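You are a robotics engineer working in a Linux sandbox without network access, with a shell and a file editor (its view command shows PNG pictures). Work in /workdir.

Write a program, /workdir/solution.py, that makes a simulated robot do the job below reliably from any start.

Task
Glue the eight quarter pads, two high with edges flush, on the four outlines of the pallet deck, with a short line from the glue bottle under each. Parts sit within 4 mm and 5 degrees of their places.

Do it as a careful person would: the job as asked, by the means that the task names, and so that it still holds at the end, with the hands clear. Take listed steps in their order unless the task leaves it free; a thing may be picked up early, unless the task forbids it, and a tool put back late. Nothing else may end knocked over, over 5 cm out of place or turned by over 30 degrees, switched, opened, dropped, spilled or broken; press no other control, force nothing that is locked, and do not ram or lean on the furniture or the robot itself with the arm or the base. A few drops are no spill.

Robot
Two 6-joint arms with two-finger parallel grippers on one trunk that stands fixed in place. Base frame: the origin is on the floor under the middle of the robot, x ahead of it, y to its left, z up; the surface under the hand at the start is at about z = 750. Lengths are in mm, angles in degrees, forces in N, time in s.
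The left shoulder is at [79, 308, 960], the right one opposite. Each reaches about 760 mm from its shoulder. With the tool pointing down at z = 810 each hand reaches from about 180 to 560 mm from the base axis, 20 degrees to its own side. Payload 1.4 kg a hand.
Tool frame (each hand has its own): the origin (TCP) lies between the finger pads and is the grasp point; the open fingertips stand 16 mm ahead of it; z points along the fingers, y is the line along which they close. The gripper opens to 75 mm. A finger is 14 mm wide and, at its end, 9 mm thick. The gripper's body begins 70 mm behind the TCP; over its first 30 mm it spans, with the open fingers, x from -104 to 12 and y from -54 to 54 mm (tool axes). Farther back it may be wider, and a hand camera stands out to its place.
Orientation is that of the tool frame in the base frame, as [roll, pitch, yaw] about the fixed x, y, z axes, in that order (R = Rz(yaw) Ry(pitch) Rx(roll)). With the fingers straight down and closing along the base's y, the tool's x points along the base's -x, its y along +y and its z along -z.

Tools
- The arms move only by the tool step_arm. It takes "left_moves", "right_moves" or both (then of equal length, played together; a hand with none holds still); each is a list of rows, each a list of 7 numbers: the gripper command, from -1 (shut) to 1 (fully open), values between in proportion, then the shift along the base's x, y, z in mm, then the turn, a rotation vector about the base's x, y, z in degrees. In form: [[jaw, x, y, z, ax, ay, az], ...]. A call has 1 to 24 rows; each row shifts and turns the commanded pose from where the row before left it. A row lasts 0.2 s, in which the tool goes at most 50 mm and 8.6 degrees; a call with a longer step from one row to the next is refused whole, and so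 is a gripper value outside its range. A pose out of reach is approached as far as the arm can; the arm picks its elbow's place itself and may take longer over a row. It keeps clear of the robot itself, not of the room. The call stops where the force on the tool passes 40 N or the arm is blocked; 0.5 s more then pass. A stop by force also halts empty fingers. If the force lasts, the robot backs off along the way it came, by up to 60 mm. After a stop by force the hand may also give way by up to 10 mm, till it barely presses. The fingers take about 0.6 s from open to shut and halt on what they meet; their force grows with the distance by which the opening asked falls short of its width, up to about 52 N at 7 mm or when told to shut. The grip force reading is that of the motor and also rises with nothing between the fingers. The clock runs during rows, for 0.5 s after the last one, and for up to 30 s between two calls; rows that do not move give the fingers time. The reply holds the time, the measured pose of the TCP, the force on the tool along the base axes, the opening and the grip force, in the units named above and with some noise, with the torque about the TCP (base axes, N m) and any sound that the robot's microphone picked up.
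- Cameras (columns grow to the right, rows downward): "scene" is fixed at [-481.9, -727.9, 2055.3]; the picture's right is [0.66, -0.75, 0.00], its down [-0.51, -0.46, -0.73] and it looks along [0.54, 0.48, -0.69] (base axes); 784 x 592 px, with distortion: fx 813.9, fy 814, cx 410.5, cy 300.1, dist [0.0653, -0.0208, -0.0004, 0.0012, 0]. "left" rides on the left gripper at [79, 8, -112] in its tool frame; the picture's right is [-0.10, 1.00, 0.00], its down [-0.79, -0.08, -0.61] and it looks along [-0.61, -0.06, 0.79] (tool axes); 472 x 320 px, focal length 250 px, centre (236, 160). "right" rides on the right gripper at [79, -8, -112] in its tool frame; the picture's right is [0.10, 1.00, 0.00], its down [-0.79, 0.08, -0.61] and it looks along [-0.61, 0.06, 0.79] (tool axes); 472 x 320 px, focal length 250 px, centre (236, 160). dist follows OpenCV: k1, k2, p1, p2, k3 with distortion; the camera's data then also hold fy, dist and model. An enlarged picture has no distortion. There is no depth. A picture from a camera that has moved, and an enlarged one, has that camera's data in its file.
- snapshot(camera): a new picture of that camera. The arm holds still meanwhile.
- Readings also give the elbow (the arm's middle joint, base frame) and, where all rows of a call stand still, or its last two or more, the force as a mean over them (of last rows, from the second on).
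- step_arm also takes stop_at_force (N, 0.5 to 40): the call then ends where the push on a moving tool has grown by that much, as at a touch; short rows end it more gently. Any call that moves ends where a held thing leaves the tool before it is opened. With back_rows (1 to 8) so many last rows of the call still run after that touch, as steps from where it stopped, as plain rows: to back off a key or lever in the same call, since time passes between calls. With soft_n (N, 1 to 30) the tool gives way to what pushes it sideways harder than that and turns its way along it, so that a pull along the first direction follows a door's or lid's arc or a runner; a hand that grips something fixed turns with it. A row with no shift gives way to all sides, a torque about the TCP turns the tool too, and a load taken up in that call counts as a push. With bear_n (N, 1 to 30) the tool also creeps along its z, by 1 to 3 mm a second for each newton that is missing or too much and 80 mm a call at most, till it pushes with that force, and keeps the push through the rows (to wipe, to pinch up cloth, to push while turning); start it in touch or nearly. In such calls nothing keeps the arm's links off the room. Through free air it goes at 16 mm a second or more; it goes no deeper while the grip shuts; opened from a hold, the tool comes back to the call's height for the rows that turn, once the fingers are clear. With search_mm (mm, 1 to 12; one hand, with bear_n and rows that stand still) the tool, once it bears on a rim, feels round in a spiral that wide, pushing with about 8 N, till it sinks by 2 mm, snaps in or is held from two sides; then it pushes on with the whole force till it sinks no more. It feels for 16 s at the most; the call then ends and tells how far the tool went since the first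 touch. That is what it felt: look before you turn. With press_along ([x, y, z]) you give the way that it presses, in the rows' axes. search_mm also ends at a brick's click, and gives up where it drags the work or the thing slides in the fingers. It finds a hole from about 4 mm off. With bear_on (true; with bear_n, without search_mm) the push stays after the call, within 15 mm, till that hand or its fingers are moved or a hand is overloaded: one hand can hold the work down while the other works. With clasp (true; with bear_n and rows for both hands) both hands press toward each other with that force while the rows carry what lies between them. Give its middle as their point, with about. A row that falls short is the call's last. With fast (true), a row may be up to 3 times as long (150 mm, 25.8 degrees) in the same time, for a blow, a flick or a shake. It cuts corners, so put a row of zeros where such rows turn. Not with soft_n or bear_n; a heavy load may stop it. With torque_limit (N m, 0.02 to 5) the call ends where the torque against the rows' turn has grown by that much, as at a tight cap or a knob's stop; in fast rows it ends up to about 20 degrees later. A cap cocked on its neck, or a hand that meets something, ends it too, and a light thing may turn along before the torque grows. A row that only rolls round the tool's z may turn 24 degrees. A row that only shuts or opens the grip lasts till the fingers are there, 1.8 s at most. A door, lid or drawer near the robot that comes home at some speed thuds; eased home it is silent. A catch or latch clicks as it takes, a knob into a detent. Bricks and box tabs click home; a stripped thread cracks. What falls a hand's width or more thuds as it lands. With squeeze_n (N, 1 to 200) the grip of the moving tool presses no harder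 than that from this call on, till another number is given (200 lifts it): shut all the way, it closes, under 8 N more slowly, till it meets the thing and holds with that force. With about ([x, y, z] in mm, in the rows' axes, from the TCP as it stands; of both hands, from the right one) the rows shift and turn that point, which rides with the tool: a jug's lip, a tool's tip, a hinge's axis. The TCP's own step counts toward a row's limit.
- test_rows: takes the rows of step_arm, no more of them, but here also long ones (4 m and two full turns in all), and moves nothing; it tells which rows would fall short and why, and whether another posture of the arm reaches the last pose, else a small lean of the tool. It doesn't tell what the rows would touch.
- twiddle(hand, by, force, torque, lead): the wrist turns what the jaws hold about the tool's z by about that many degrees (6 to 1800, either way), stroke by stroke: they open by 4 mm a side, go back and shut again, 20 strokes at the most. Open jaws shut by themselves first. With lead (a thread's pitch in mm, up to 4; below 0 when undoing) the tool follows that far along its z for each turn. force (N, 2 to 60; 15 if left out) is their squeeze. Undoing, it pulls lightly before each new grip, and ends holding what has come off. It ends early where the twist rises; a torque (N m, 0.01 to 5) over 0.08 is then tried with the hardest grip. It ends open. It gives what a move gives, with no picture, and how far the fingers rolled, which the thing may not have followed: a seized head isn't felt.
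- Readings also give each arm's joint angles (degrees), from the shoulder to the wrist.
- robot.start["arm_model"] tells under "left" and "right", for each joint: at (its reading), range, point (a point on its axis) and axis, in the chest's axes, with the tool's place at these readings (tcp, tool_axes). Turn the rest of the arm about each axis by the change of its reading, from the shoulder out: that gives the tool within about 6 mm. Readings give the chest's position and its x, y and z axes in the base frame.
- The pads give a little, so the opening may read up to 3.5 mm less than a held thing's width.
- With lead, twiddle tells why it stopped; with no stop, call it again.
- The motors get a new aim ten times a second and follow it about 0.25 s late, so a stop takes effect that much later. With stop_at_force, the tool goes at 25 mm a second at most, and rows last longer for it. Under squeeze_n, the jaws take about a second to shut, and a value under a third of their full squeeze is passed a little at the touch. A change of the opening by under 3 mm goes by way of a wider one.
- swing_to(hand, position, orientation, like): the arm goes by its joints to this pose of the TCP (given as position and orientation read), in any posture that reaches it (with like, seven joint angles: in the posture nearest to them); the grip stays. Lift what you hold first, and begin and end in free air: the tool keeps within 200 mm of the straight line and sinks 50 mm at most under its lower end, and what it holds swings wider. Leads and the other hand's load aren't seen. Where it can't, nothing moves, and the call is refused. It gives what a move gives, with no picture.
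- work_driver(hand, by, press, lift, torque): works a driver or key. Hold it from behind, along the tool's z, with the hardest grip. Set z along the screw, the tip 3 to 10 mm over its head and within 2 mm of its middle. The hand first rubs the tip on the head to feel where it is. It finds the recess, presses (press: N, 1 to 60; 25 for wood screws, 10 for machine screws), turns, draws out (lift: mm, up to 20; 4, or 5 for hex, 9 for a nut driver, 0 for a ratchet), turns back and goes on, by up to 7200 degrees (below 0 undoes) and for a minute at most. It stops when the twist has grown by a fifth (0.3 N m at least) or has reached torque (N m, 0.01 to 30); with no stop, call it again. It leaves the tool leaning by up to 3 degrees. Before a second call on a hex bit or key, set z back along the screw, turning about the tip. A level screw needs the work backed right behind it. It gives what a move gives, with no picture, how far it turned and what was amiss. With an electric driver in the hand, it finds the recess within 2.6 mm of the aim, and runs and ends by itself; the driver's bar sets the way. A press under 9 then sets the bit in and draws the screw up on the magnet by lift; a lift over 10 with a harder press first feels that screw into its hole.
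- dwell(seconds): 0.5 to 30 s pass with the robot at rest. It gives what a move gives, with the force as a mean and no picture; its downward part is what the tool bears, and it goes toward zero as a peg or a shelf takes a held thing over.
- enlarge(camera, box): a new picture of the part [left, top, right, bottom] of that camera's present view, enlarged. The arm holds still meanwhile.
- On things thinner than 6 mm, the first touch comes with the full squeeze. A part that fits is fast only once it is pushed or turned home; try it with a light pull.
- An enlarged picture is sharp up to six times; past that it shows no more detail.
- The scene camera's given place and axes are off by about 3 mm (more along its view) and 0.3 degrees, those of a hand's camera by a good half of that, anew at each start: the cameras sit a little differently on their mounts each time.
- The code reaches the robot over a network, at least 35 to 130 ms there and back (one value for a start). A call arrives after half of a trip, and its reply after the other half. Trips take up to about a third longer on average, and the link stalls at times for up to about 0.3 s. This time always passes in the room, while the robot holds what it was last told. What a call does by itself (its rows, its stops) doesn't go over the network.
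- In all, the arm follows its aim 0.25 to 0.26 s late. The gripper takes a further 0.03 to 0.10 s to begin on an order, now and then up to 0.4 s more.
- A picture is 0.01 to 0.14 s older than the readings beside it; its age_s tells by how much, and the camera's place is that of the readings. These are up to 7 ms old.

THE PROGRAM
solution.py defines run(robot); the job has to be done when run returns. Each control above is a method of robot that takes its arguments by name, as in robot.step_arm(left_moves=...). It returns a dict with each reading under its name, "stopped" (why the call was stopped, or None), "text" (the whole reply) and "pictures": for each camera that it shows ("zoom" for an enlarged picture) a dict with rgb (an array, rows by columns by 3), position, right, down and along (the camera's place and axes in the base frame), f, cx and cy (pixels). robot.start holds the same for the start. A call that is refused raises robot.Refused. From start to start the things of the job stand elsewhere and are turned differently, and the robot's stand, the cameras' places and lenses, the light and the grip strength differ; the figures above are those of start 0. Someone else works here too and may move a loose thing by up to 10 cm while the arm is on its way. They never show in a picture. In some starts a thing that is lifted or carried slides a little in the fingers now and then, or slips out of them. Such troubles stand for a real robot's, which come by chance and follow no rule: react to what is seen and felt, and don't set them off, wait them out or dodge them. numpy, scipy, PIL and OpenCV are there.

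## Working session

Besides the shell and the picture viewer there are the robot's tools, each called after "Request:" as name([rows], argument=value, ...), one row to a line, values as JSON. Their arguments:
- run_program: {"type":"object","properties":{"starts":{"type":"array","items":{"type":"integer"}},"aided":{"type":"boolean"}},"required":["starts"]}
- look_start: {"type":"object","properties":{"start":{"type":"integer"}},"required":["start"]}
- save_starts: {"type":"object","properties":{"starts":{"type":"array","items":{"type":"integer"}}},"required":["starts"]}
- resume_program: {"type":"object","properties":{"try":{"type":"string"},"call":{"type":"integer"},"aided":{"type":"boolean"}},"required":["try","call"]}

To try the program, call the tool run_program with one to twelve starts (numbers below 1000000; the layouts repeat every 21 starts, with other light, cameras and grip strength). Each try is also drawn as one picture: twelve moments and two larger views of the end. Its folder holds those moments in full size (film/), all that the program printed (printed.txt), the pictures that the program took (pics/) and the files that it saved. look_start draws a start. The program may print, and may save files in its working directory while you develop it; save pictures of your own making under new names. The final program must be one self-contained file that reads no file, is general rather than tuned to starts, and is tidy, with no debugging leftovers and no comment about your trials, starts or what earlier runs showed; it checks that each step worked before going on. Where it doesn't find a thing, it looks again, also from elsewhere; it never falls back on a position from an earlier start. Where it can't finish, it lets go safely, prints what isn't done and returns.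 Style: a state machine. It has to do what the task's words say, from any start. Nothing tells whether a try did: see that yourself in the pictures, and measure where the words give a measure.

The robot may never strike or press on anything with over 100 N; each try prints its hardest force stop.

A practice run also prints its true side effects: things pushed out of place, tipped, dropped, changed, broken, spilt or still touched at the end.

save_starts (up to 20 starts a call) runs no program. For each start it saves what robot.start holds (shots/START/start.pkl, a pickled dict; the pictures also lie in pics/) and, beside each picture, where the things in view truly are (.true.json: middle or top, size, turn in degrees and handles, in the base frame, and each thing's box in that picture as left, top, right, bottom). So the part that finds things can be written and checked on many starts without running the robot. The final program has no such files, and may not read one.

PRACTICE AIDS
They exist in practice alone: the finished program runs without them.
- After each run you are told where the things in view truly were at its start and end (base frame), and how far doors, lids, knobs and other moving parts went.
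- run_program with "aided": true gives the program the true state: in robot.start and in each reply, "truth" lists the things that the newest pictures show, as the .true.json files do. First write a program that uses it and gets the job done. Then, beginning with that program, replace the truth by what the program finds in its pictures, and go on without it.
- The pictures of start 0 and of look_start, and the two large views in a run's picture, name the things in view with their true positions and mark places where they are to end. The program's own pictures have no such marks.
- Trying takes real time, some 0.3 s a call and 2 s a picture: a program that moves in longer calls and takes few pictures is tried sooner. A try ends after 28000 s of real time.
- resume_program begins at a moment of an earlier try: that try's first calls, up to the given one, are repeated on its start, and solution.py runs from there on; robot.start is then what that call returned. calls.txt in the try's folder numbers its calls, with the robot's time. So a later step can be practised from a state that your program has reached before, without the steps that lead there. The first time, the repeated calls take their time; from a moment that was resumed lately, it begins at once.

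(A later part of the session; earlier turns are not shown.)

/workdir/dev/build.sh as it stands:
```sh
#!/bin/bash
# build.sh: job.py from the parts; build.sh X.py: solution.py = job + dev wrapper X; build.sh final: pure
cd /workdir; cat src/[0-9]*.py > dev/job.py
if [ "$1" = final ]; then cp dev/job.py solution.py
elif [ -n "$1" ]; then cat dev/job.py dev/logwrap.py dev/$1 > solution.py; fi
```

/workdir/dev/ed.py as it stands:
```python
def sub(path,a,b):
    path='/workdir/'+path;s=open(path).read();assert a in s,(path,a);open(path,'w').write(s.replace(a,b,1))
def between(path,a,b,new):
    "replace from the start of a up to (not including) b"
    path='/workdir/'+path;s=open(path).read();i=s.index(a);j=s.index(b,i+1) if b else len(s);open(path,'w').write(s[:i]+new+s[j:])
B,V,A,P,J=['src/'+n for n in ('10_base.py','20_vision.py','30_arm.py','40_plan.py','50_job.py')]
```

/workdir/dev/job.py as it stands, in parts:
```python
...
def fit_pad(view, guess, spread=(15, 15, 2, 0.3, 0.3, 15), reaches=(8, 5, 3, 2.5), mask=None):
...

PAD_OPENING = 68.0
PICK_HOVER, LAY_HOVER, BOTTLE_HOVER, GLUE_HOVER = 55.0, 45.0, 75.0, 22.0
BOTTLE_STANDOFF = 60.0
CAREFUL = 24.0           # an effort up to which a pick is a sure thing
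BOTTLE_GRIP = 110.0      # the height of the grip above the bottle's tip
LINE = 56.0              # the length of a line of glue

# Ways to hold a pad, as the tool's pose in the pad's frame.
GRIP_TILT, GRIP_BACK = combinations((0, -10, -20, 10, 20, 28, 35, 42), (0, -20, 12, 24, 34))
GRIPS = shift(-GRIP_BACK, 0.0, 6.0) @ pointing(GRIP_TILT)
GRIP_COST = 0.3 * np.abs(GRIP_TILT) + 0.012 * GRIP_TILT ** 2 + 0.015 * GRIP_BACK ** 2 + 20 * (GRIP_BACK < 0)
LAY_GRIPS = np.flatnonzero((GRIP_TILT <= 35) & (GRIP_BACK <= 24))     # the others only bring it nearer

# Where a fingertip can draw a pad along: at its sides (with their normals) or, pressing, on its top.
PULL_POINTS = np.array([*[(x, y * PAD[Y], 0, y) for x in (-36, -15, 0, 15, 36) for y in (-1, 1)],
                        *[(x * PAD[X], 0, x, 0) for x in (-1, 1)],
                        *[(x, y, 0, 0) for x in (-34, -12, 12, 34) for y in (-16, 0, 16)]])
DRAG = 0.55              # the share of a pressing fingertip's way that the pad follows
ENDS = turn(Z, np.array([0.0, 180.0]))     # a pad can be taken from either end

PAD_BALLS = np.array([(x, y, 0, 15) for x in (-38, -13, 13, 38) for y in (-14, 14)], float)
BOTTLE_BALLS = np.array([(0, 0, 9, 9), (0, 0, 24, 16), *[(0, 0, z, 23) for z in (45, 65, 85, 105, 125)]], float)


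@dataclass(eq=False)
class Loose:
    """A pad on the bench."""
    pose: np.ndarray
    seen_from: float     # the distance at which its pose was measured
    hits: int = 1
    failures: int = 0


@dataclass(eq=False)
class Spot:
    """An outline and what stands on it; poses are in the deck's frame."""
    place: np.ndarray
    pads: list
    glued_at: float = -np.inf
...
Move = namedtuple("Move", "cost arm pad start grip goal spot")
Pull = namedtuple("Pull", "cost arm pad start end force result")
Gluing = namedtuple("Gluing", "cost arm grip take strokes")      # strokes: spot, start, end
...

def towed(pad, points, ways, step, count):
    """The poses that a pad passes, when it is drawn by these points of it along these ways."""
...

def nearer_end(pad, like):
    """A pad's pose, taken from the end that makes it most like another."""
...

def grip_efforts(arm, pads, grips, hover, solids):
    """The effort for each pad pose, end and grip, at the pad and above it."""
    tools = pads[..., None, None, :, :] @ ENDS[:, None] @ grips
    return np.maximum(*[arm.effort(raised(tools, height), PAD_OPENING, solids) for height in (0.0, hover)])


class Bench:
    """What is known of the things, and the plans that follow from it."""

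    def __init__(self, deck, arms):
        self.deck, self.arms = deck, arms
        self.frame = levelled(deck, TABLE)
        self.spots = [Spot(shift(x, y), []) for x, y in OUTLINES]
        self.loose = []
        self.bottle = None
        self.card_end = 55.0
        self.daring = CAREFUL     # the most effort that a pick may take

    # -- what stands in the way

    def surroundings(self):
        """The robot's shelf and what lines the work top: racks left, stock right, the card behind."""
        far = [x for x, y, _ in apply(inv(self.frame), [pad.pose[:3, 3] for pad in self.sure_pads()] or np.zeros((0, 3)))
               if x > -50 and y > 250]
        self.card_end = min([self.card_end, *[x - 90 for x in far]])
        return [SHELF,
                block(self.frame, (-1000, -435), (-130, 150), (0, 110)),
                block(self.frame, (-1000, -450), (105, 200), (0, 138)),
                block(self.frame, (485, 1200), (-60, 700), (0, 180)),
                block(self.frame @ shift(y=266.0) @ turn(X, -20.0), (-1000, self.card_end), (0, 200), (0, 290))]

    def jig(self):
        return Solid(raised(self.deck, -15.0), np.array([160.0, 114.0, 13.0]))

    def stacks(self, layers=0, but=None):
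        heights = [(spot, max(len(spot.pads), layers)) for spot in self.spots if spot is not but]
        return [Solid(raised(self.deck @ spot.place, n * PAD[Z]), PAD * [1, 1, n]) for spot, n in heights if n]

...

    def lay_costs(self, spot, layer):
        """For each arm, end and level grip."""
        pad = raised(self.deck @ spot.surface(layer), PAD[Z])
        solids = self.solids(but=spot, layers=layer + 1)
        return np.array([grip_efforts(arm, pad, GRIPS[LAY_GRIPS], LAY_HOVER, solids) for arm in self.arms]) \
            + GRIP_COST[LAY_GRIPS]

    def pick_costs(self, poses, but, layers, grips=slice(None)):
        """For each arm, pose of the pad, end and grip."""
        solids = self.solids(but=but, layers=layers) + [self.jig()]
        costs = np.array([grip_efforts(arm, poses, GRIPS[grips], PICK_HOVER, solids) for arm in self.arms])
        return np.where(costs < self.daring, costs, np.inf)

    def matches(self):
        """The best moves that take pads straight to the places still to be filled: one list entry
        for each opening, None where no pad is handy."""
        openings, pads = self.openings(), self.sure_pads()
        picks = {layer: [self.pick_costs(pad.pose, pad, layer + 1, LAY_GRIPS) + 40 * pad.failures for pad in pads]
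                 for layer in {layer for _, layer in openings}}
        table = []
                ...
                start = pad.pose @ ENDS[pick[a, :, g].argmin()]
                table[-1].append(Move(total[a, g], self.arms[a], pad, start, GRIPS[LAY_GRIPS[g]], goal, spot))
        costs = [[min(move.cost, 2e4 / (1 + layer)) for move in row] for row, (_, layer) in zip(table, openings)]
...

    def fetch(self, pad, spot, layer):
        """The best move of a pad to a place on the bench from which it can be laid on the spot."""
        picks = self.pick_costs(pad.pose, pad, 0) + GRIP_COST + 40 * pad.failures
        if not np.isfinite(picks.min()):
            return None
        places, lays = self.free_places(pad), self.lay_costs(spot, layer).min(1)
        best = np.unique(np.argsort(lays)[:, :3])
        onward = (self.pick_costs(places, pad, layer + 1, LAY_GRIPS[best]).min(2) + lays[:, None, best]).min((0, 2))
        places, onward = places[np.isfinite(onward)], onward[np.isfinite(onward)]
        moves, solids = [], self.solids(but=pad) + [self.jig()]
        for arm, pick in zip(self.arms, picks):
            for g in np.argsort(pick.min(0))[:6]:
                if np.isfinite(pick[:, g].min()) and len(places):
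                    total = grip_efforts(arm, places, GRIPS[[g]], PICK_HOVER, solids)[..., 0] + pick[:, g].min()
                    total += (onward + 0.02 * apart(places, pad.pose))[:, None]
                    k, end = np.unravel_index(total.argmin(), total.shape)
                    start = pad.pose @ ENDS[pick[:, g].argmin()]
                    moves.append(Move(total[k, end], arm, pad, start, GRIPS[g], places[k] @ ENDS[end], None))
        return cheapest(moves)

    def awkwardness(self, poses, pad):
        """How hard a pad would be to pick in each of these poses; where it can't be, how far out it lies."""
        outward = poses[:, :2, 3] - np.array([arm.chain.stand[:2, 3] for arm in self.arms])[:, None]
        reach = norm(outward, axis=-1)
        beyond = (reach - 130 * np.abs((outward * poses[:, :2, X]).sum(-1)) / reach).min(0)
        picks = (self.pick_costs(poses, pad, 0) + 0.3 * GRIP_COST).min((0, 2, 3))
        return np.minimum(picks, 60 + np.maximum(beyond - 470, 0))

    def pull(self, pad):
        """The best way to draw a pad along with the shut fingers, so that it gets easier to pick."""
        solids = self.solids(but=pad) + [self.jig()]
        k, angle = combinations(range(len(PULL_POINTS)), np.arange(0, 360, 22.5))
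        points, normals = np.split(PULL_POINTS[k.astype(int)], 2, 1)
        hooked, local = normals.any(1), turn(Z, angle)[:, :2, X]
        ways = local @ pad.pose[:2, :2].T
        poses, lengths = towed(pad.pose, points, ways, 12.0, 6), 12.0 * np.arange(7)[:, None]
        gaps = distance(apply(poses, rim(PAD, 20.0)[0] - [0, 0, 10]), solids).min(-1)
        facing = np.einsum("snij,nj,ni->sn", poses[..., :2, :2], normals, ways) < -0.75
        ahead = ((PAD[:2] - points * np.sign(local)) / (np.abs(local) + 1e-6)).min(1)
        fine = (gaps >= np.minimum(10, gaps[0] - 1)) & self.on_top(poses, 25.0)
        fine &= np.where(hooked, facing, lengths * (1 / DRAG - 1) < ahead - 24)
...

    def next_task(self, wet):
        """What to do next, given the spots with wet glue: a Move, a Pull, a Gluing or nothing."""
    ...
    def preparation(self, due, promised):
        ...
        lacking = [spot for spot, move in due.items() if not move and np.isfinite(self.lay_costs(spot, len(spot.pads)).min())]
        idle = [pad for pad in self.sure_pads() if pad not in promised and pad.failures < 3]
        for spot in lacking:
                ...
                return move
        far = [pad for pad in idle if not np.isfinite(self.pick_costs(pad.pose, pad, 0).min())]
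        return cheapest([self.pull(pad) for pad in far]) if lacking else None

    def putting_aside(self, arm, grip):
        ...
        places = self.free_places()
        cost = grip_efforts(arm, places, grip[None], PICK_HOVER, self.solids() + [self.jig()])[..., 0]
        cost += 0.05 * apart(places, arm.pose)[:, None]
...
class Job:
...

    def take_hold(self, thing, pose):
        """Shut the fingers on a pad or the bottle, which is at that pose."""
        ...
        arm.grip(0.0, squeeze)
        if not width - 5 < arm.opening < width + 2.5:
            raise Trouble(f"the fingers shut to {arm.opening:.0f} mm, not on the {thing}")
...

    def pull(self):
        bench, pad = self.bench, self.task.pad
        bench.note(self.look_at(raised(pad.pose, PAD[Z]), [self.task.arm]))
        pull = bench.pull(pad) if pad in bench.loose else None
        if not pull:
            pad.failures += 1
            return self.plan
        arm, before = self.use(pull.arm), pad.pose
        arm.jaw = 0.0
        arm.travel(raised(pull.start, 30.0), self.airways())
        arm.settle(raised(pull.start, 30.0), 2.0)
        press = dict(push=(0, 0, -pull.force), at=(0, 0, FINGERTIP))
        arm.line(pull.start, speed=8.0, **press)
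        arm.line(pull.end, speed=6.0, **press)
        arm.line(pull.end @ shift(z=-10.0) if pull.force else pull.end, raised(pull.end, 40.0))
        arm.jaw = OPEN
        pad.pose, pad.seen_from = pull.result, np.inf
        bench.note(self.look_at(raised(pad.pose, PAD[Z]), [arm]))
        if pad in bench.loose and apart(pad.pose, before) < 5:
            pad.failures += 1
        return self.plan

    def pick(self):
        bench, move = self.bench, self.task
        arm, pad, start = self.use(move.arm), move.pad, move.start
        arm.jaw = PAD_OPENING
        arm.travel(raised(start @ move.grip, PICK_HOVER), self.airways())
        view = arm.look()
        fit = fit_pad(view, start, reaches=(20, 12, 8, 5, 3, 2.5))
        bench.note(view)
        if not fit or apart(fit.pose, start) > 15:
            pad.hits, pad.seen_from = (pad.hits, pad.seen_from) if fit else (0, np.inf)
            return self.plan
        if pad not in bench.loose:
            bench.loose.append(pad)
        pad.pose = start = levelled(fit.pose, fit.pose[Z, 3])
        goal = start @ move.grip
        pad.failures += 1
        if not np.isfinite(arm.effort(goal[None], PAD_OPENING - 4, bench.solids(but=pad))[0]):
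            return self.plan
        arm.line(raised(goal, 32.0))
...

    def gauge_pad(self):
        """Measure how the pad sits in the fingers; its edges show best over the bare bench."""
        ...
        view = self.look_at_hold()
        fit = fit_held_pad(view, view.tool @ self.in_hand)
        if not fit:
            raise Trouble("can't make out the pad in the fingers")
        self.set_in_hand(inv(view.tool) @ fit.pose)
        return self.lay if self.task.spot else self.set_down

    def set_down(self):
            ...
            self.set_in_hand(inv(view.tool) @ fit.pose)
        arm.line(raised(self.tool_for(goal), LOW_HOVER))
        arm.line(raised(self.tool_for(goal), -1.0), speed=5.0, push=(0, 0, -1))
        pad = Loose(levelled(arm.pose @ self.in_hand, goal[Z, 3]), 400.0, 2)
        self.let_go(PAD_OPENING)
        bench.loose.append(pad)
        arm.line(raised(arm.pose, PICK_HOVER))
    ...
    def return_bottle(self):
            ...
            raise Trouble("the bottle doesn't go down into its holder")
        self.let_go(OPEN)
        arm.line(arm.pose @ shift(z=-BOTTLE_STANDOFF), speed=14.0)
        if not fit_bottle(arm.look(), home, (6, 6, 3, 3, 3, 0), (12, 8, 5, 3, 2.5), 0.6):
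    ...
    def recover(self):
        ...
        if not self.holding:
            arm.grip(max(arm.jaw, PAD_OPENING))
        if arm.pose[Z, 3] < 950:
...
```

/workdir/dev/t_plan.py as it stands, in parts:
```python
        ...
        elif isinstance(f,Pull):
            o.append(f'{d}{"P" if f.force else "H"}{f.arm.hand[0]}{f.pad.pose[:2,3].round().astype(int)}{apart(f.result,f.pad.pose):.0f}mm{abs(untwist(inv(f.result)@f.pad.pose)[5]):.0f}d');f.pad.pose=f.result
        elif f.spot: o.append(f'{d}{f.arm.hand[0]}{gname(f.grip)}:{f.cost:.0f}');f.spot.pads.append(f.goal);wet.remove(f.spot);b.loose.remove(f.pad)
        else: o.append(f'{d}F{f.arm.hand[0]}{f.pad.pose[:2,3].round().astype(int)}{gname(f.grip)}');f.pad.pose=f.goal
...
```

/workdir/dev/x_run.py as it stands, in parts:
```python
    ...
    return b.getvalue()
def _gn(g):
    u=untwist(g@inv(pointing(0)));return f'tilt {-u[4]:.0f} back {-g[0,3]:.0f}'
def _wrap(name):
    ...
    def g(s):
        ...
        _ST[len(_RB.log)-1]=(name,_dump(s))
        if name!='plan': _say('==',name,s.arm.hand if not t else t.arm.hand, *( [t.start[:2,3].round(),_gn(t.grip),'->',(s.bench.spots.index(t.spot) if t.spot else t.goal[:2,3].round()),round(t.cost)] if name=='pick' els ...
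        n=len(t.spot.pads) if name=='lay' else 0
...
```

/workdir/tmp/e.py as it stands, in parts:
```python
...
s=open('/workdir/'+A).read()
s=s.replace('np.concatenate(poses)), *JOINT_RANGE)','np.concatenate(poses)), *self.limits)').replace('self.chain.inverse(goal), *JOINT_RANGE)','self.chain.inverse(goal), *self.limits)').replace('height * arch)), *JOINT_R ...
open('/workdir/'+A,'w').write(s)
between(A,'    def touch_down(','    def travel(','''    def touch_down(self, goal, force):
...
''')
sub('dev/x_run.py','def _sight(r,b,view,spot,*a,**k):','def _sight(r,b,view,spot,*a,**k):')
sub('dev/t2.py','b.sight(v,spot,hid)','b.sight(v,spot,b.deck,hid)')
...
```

```bash
cd /workdir/dev; python - <<'E'
from ed import *
between(P,'PAD_OPENING = 68.0','PAD_BALLS =','''PICK_HOVER, LAY_HOVER, BOTTLE_HOVER, GLUE_HOVER = 55.0, 45.0, 75.0, 22.0
BOTTLE_STANDOFF = 60.0
CAREFUL = 24.0           # a cost up to which a pick is a sure thing
BOTTLE_GRIP = 110.0      # the height of the grip above the bottle's tip
LINE = 56.0              # the length of a line of glue
HOOK_DEPTH = 14.0        # how far below its top a fingertip hooks a pad
DRAG = 0.5               # the share of a pressing fingertip's way that a pad follows
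ENDS = turn(Z, np.array([0.0, 180.0]))     # a pad can be taken from either end

# Ways to hold a pad: the tool's poses in the pad's frame, a cost for each, and the opening to use.
Grips = namedtuple("Grips", "poses costs opening")


def laying_grips():
    """Square grips near the pad's middle, with which it can be laid exactly."""
    tilt, back = combinations((0, -10, -20, 10, 20, 28, 35), (0, -20, 12, 24))
    costs = 0.3 * np.abs(tilt) + 0.012 * tilt ** 2 + 0.015 * back ** 2 + 20 * (back < 0)
    return Grips(shift(-back, 0.0, 6.0) @ pointing(tilt), costs, 68.0)


def fetching_grips():
    """Grips that only bring a pad nearer. For more reach they may be slanted, askew or at its very end."""
    tilt, back, roll, yaw = combinations((-20, 0, 15, 28, 36, 42, 47, 51), (-20, 0, 12, 24, 34, 42), (0, -9, 9, -15, 15), (0, -16, 16))
    poses = turn(Z, yaw) @ turn(X, roll) @ pointing(tilt)
    lowest = apply(poses, np.vstack([finger(sign, 70.0)[:4] for sign in (-1, 1)]))[..., Z].min(1)
    z = 5 - PAD[Z] - lowest - np.abs(roll) / 4 + 0.8 * np.maximum(tilt - 42, 0) * (roll == 0)
    y = (8 * poses[:, X, Z] * poses[:, X, Y] + (2.5 - z) * poses[:, Z, Y]) / poses[:, Y, Y]
    poses = shift(-back, y, z) @ poses
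    bite = PAD[X] - np.abs(apply(poses, [(0, -28, 9), (0, 28, 9)])[..., X]).max(1)
    costs = 0.1 * np.abs(tilt) + 0.02 * np.maximum(tilt - 35, 0) ** 2 + 0.6 * np.abs(roll) + np.abs(yaw)
    keep = (bite > 10) & (roll * yaw >= 0) & ((yaw == 0) | (tilt > 20))
    return Grips(poses[keep], (costs + 40 * np.exp(-bite / 10))[keep], OPEN)


LAYING, FETCHING = laying_grips(), fetching_grips()

''')
sub(P,'''    failures: int = 0
''','''    tried: tuple = ()    # the tool's poses in the attempts on it that failed

    def reluctance(self, tools):
        """A cost for doing again what has failed."""
        cost = 10.0 * len(self.tried)
        for tool in self.tried:
            cost = cost + 25 * np.exp(-norm(tools[..., :3, :] * [90, 90, 90, 1] - tool[:3] * [90, 90, 90, 1], axis=(-2, -1)) / 35)
        return cost
''')
between(P,'def towed(','def nearer_end','')
between(P,'def grip_efforts','class Bench','''def grip_efforts(arm, pads, grips, hover, solids):
    """The effort for each pad pose, end and grip, at the pad and above it."""
    tools = pads[..., None, None, :, :] @ ENDS[:, None] @ grips.poses
    cost = arm.effort(tools, grips.opening, solids)
    fine = np.isfinite(cost)
    cost[fine] = np.maximum(cost[fine], arm.effort(raised(tools[fine], hover), grips.opening, solids))
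    return cost


def some(grips, which):
    return Grips(grips.poses[which], grips.costs[which], grips.opening)


def fingertip_strokes(pad, way, arm):
    """Tool poses from which the shut fingers can draw a pad along `way`, hooked behind one of its
    sides or else pressing on its top; for each, how far it can take the pad and how askew it acts."""
    lean, tilt, spin = combinations((0, -12, 12, -26, 26), (0, 20, 33, 42, 49, 55, 60, 65), (0, -70, 70, -88, 88, -105, 105))
    turned = turn(Z, heading(pad[:3, 3] - arm.chain.stand[:3, 3]) + lean) @ pointing(tilt) @ turn(Z, spin)
    sections = np.vstack([finger(sign, 0.0).reshape(5, 4, 3)[:3] for sign in (-1, 1)]).reshape(2, 3, 4, 3)
    points = apply(turned, np.linspace(sections[:, :-1], sections[:, 1:], 9).reshape(-1, 3))
    lowest, every = points[np.arange(len(points)), points[..., Z].argmin(1)], np.arange(len(points))
    local = way @ pad[:3, :3]
    sides = [*[(x, y * PAD[Y], 0, y) for x in (-38, -18, 0, 18, 38) for y in (-1, 1)], (-PAD[X], 0, -1, 0), (PAD[X], 0, 1, 0)]
    for x, y, *normal in [*sides, *product((-34, -12, 12, 34), (-15, 0, 15), [0], [0])]:
        contact, outward = apply(pad, [(x, y, PAD[Z])])[0], pad[:3, :2] @ normal
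        if outward @ way < -0.6:
            below = points[..., Z] < lowest[:, None, Z] + HOOK_DEPTH + 2
            places = contact + 5 * outward - points[every, np.where(below, points @ outward, np.inf).argmin(1)]
            places[:, Z] = contact[Z] - HOOK_DEPTH - lowest[:, Z]
            askew = 0.15 * abs(x * local[Y] - y * local[X]) + 25 * (1 + outward @ way)
            yield shift(*places.T) @ turned, np.inf, askew + 0.08 * tilt
        elif not outward.any():
            ahead = ((PAD[:2] - [x, y] * np.sign(local[:2])) / (np.abs(local[:2]) + 1e-6)).min()
            yield shift(*(contact - lowest).T) @ turned, (ahead - 20) / (1 / DRAG - 1), 12 + 0.08 * tilt


''')
between(P,'    def lay_costs','    def matches','''    def lay_costs(self, spot, layer):
        """For each arm, end and laying grip."""
        pad = raised(self.deck @ spot.surface(layer), PAD[Z])
        solids = self.solids(but=spot, layers=layer + 1)
        return np.array([grip_efforts(arm, pad, LAYING, LAY_HOVER, solids) for arm in self.arms]) + LAYING.costs

    def pick_efforts(self, poses, but, layers, grips):
        """For each arm, pose of the pad, end and grip."""
        solids = self.solids(but=but, layers=layers) + [self.jig()]
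        return np.array([grip_efforts(arm, poses, grips, PICK_HOVER, solids) for arm in self.arms])

    def pick_costs(self, pad, layers, grips, extra=0.0):
        """For each arm, end and grip; inf where that is more than is dared."""
        costs = self.pick_efforts(pad.pose, pad, layers, grips) + extra
        costs += pad.reluctance(pad.pose @ ENDS[:, None] @ grips.poses) - 10 * len(pad.tried)
        return np.where(costs < self.daring, costs + 10 * len(pad.tried), np.inf)

''')
sub(P,"self.pick_costs(pad.pose, pad, layer + 1, LAY_GRIPS) + 40 * pad.failures for pad in pads]\n                 for layer","self.pick_costs(pad, layer + 1, LAYING) for pad in pads] for layer")
sub(P,'GRIPS[LAY_GRIPS[g]], goal, spot','LAYING.poses[g], goal, spot')
between(P,'    def fetch(','    def next_task','''    def fetch(self, pad, spot, layer):
        """The best move of a pad to a place on the bench from which it can be laid on the spot."""
        picks = self.pick_costs(pad, 0, FETCHING, FETCHING.costs)
        if not np.isfinite(picks.min()):
            return None
        places, lays = self.free_places(pad), self.lay_costs(spot, layer).min(1)
        best = np.unique(np.argsort(lays)[:, :3])
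        onward = self.pick_efforts(places, pad, layer + 1, some(LAYING, best)).min(2)
        onward = np.where(onward < 0.6 * CAREFUL, onward + lays[:, None, best], np.inf).min((0, 2))
        places, onward = places[np.isfinite(onward)], onward[np.isfinite(onward)]
        moves, solids = [], self.solids(but=pad) + [self.jig()]
        for arm, pick in zip(self.arms, picks):
            for g in np.argsort(pick.min(0))[:5]:
                if np.isfinite(pick[:, g].min()) and len(places):
                    total = grip_efforts(arm, places, some(FETCHING, [g]), PICK_HOVER, solids)[..., 0]
                    total += (3 * pick[:, g].min() + onward + 0.02 * apart(places, pad.pose))[:, None]
                    k, end = np.unravel_index(total.argmin(), total.shape)
                    start = pad.pose @ ENDS[pick[:, g].argmin()]
                    moves.append(Move(total[k, end], arm, pad, start, FETCHING.poses[g], places[k] @ ENDS[end], None))
        return cheapest(moves)

    def awkwardness(self, poses, pad):
        """How hard a pad would be to fetch in each of these poses."""
        costs = self.pick_efforts(poses, pad, 0, FETCHING) + FETCHING.costs
        return np.minimum(costs.min((0, 2, 3)), 100.0)

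    def pull(self, pad):
        """The best stroke that draws a pad along, on a straight way to where it is easier to fetch."""
        solids = self.solids(but=pad) + [self.jig()]
        ways, lengths = turn(Z, np.arange(0, 360, 20.0))[:, :3, X], np.array([0, 15, 30, 50, 70, 95, 125, 160.0])
        poses = shift(*np.moveaxis(lengths[:, None, None] * ways, -1, 0)) @ pad.pose
        gaps = distance(apply(poses, rim(PAD, 15.0)[0] - [0, 0, 10]), solids).min(-1)
        free = np.logical_and.accumulate((gaps >= np.minimum(12, gaps[0] - 1)) & self.on_top(poses, 25.0))
        free &= np.any([apart(poses, arm.chain.stand) < apart(pad.pose, arm.chain.stand) - 1 for arm in self.arms], 0)
        gains = np.zeros(free.shape)
        gains[free] = self.awkwardness(pad.pose[None], pad) + 10 * len(pad.tried) - self.awkwardness(poses[free], pad)
        gains -= 0.1 * lengths[:, None]
        pulls = []
        for n in np.argsort(-gains.max(0)):
            if gains[:, n].max() > 5 and len({tuple(pull.way) for pull in pulls}) < 3:
                pulls += self.strokes(pad, ways[n], lengths[gains[:, n].argmax()], gains[:, n].max(), solids)
        return cheapest(pulls)

    def strokes(self, pad, way, length, gain, solids):
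        """The strokes that take a pad so far along a way, or a part of it."""
        pulls, solids = [], solids + [ground(TABLE - 4)]
        for arm in self.arms:
            for starts, most, askew in fingertip_strokes(pad.pose, way, arm):
                efforts = arm.effort(starts, 0.0, solids + [Solid(pad.pose, PAD - 9)])
                fine = np.flatnonzero(np.isfinite(efforts))
                starts, efforts, askew = starts[fine], efforts[fine], askew[fine]
                efforts = np.maximum(efforts, arm.effort(raised(starts, 30.0), 0.0, solids))
                for part in np.unique(np.minimum([18, 40, 65, 90], min(length, most))) if len(fine) and most > 8 else ():
                    ends = shift(*way * (part + 10 if np.isinf(most) else part / DRAG)) @ starts
                    efforts = np.maximum(efforts, arm.effort(ends, 0.0, solids))
                    cost = efforts + askew + pad.reluctance(starts) - gain - 15 * part / length
                    k = cost.argmin()
                    if np.isfinite(cost[k]):
                        pulls.append(Pull(cost[k], arm, pad, starts[k], ends[k], 2.0 * np.isfinite(most), way, part))
        return pulls

''')
sub(P,'"cost arm pad start end force result"','"cost arm pad start end force way length"')
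sub(P,'and pad.failures < 3]','and len(pad.tried) < 6]')
sub(P,'''        far = [pad for pad in idle if not np.isfinite(self.pick_costs(pad.pose, pad, 0).min())]
''','''        far = [pad for pad in idle if not np.isfinite(self.pick_costs(pad, 0, FETCHING, FETCHING.costs).min())]
''')
sub(P,"grip_efforts(arm, places, grip[None], PICK_HOVER","grip_efforts(arm, places, Grips(grip[None], None, OPEN), PICK_HOVER")
sub(P,"        self.daring = CAREFUL     # the most effort that a pick may take","        self.daring = CAREFUL     # the most that a pick may cost")

between(J,'    def pull(self):','    def gauge_pad','''    def pull(self):
        bench, pad = self.bench, self.task.pad
        planned = pad.pose
        bench.note(self.look_at(raised(pad.pose, PAD[Z]), [self.task.arm]))
        if pad not in bench.loose or apart(pad.pose, planned) > 12:
            return self.plan
        arm, before = self.use(self.task.arm), nearer_end(pad.pose, planned)
        start, end = before @ inv(planned) @ self.task.start, before @ inv(planned) @ self.task.end
        pad.tried += (start,)
        arm.jaw = 0.0
        arm.travel(raised(start, 30.0), self.airways())
        arm.settle(raised(start, 30.0), 2.0)
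        press = dict(push=(0, 0, -self.task.force), at=(0, 0, FINGERTIP))
        arm.line(start, speed=8.0, **press)
        arm.line(end, speed=6.0, **press)
        arm.line(raised(arm.pose, 40.0))
        arm.jaw = OPEN
        pad.pose, pad.seen_from = shift(*self.task.way * self.task.length) @ before, np.inf
        bench.note(self.look_at(raised(pad.pose, PAD[Z]), [arm]))
        if apart(pad.pose, before) > 4:
            pad.tried = ()
        return self.plan

    def pick(self):
        bench, move = self.bench, self.task
        arm, pad, start = self.use(move.arm), move.pad, move.start
        arm.jaw = (LAYING if move.spot else FETCHING).opening
        arm.travel(raised(start @ move.grip, PICK_HOVER), self.airways())
        view = arm.look()
        fit = fit_pad(view, start, reaches=(20, 12, 8, 5, 3, 2.5))
        bench.note(view)
        if not fit:
            pad.hits, pad.seen_from, pad.tried = 0, np.inf, (*pad.tried, start @ move.grip)
            return self.plan
        if apart(fit.pose, start) > 15:
            return self.plan
        if pad not in bench.loose:
            bench.loose.append(pad)
        pad.pose = start = levelled(fit.pose, fit.pose[Z, 3])
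        goal = start @ move.grip
        pad.tried += (goal,)
        if not np.isfinite(arm.effort(goal[None], arm.jaw - 4, bench.solids(but=pad))[0]):
            return self.plan
        arm.line(raised(goal, 32.0))
        arm.settle(raised(goal, 32.0), 2.0)
        if pad_has_slid(arm.look(), start, 7.0):
            arm.line(raised(goal, PICK_HOVER))
            return self.plan
        arm.line(goal, speed=10.0)
        if arm.pose[Z, 3] > goal[Z, 3] + 8:
            raise Trouble("the fingers don't get down beside the pad")
        arm.settle(goal, 3.0)
        self.take_hold("pad", start, 2.5 if move.spot else 15.0)
        bench.loose.remove(pad)
        self.picked_at, self.surveys = raised(goal, PICK_HOVER), 0
        arm.line(self.picked_at)
        return self.gauge_pad if move.spot else self.set_down

''')
sub(J,"        return self.lay if self.task.spot else self.set_down\n","        return self.lay\n")
sub(J,'''        fit = fit_held_pad(view, view.tool @ self.in_hand)
        if fit:
            self.set_in_hand(inv(view.tool) @ fit.pose)
        arm.line(raised(self.tool_for(goal), LOW_HOVER))''','''        arm.line(raised(self.tool_for(goal), LOW_HOVER))''')
sub(J,'''        self.let_go(PAD_OPENING)
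        bench.loose.append(pad)''','''        self.let_go(OPEN)
        bench.loose.append(pad)''')
sub(J,"self.let_go(PAD_OPENING)","self.let_go(LAYING.opening)")
sub(J,"arm.grip(max(arm.jaw, PAD_OPENING))","arm.grip(max(arm.jaw, LAYING.opening))")
sub(J,"def take_hold(self, thing, pose):","def take_hold(self, thing, pose, slack=2.5):")
sub(J,"< width + 2.5:","< width + slack:")
sub('dev/x_run.py','''def _gn(g):
    u=untwist(g@inv(pointing(0)));return f'tilt {-u[4]:.0f} back {-g[0,3]:.0f}\'''','''def _gn(g):
    y,r,t=Rotation.from_matrix((g@inv(pointing(0)))[:3,:3]).as_euler('ZXY',degrees=True);return f't{-t:.0f} b{-g[0,3]:.0f} r{r:.0f} y{y:.0f}\'''')
sub('dev/x_run.py',"'expect',untwist(t.result).round()]","t.length,round(t.cost)]")
s=open('t_plan.py').read()
s=s.replace('''    k=np.abs(GRIPS-g).sum((1,2)).argmin();return f'{GRIP_TILT[k]:.0f}/{GRIP_BACK[k]:.0f}\'''','''    y,r,t=Rotation.from_matrix((g@inv(pointing(0)))[:3,:3]).as_euler('ZXY',degrees=True);return f'{-t:z.0f}/{-g[0,3]:z.0f}'+(f'r{r:.0f}' if abs(r)>1 else '')+(f'y{y:.0f}' if abs(y)>1 else '')''')
s=s.replace('''{apart(f.result,f.pad.pose):.0f}mm{abs(untwist(inv(f.result)@f.pad.pose)[5]):.0f}d');f.pad.pose=f.result''','''{f.length:.0f}mm@{heading(f.way):.0f}t{np.degrees(np.arccos(-f.start[2,2])):.0f}');f.pad.pose=shift(*f.way*f.length)@f.pad.pose''')
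s=s.replace('''o.append(f'{d}{f.arm.hand[0]}{gname(f.grip)}:{f.cost:.0f}')''','''o.append(f'{d}{f.arm.hand[0]}{f.cost:.0f}')''')
open('t_plan.py','w').write(s)
E
./build.sh; cd /workdir/dev; python -c "
from util import *
print(len(FETCHING.poses))"; (timeout 550 python t_plan.py 17 3 6 0 > ../tmp/a.txt 2>&1 &) ; timeout 550 python t_plan.py 18 12 5 20; sleep 5; cat ../tmp/a.txt
```

```text
380
18 Gl4 l9 l15 l0 r9 Fl[654 143]36/34r15 Pr[724  -8]18mm@-140t65 Hr[710 -20]90mm@-140t65 Fr[641 -78]42/24r-15 Gl4 l5 l18 l1 r8 | 1.0 4s
12 Gl4 l8 r31 l8 r4 Fl[666  95]47/24r15 Hl[668 345]90mm@-160t42 Hr[ 759 -145]70mm@160t60 Fr[ 693 -121]47/24 Gl4 l19 r35 l1 r7 | 3.8 7s
5 Gl4 l5 l17 l0 r17 Fl[616 464]36/12r-15 Hr[687   4]90mm@-140t65 Gl4 l1 l9 l3 r42 | 2.3 4s
20 Gl4 l10 l8 l0 r9 Fl[594 214]0/-20r-9 Hr[713 -81]70mm@180t60 Gl4 l2 r48 l3 r14 | 1.8 3s
17 Gl4 l22 l17 l1 r9 Fr[ 595 -189]0/0r15 Hl[729  87]18mm@-100t60 Hl[726  69]18mm@-100t60 Pr[723  52]19mm@-140t65 Pr[708  39]19mm@-140t65 Pr[693  27]44mm@-140t65 Pr[659  -2]42mm@-160t55 Gl4 l13 r45 l3 r13 | 1.9 9s
3 Gl4 l32 l52 l2 r8 Hl[662 191]30mm@140t42 Fl[639 210]28/0r-15 Hr[ 704 -144]50mm@180t60 Fr[ 654 -144]42/12r-15 Gl4 l19 l33 l1 r20 | 2.5 6s
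6 Gl4 l9 l7 l0 r8 Fl[599 462]28/0r-15 Fr[ 649 -170]36/-20r-15 Hr[686  -8]90mm@-160t65 Fr[601 -39]42/12r-9 Gl4 l2 l11 l0 r22 | 1.8 4s
0 Gl4 l26 l40 l5 r9 Fl[634 294]15/0r-15 Pr[ 694 -111]50mm@-140t55 Gl4 l6 r58 l1 r25 | 1.8 3s
```

```bash
cd /workdir/dev; (timeout 550 python t_plan.py 1 2 4 7 8 9 10 > ../tmp/a.txt 2>&1 &) ; timeout 550 python t_plan.py 11 13 14 15 16 19; sleep 8; cat ../tmp/a.txt; ./build.sh x_run.py
```

```text
11 Gl4 l17 r16 l1 r1 Hr[ 687 -168]90mm@160t65 Fr[ 602 -137]36/12r-9 Gl4 l31 r16 l1 r2 | 3.5 6s
13 Gl4 l5 r24 l2 r4 Fr[609 -66]36/12r-15 Gl4 l13 l38 l0 r6 | 0.5 2s
14 Gl4 l23 r23 l2 r1 Fl[637 361]28/12r15 Gl4 l15 r30 l1 r2 | 0.5 2s
15 Gl4 l7 l17 l1 l6 Fr[ 489 -144]0/0 Fl[644 388]36/24r-15 Fl[602 599]47/12r-15 Hr[650 -89]90mm@-140t49 Gl4 l3 l11 l1 r57 | 3.9 7s
16 Gr4 l13 r18 l29 r3 Fl[629 195]-20/-20r-15 Fr[ 643 -226]36/12r-15 Gr4 l14 r19 l1 r4 | 0.3 1s
19 Gl4 l5 r42 l3 r4 Fl[603 243]0/0r-15 Hr[ 656 -252]70mm@140t49 Gl4 l2 r29 l11 r6 | 2.5 4s
1 Gl4 l13 r22 l0 r4 Fl[619 269]0/0r-15 Fr[637 -94]42/24r-15 Gl4 l2 r25 l2 r6 | 0.6 3s
2 Gl4 l23 r37 l1 r8 Gl4 l34 l21 l11 r14 | 0.5 2s
4 Gl4 l13 l12 l36 l1 Hl[478 603]70mm@180t49 Hl[640 438]30mm@120t49 Gl3 l8 l38 l8 Hl[625 464]90mm@-120t49 Gl1 l37 | 7.9 11s
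7 Gl4 l1 l6 l57 l1 Fl[560 526]15/12r15 Gl4 l35 l11 l11 l1 | 0.3 1s
8 Gr4 l29 r22 l2 r1 Fl[651 114]28/34 Hr[ 676 -210]90mm@-140t49 Gr4 l13 r32 l1 r3 | 2.9 5s
9 Gl3 l0 l5 l1 STUCK[array([ 39., 506.]), array([493., 167.]), array([ 93., 613.]), array([528., 245.]), array([564., 532.])] | 0.4 1s
10 Gl4 l10 r31 r38 r4 Hl[673 116]30mm@120t49 Fl[658 142]36/12r-15 Hl[656 320]90mm@180t42 Gl4 l8 r34 l8 l8 | 3.5 7s
```

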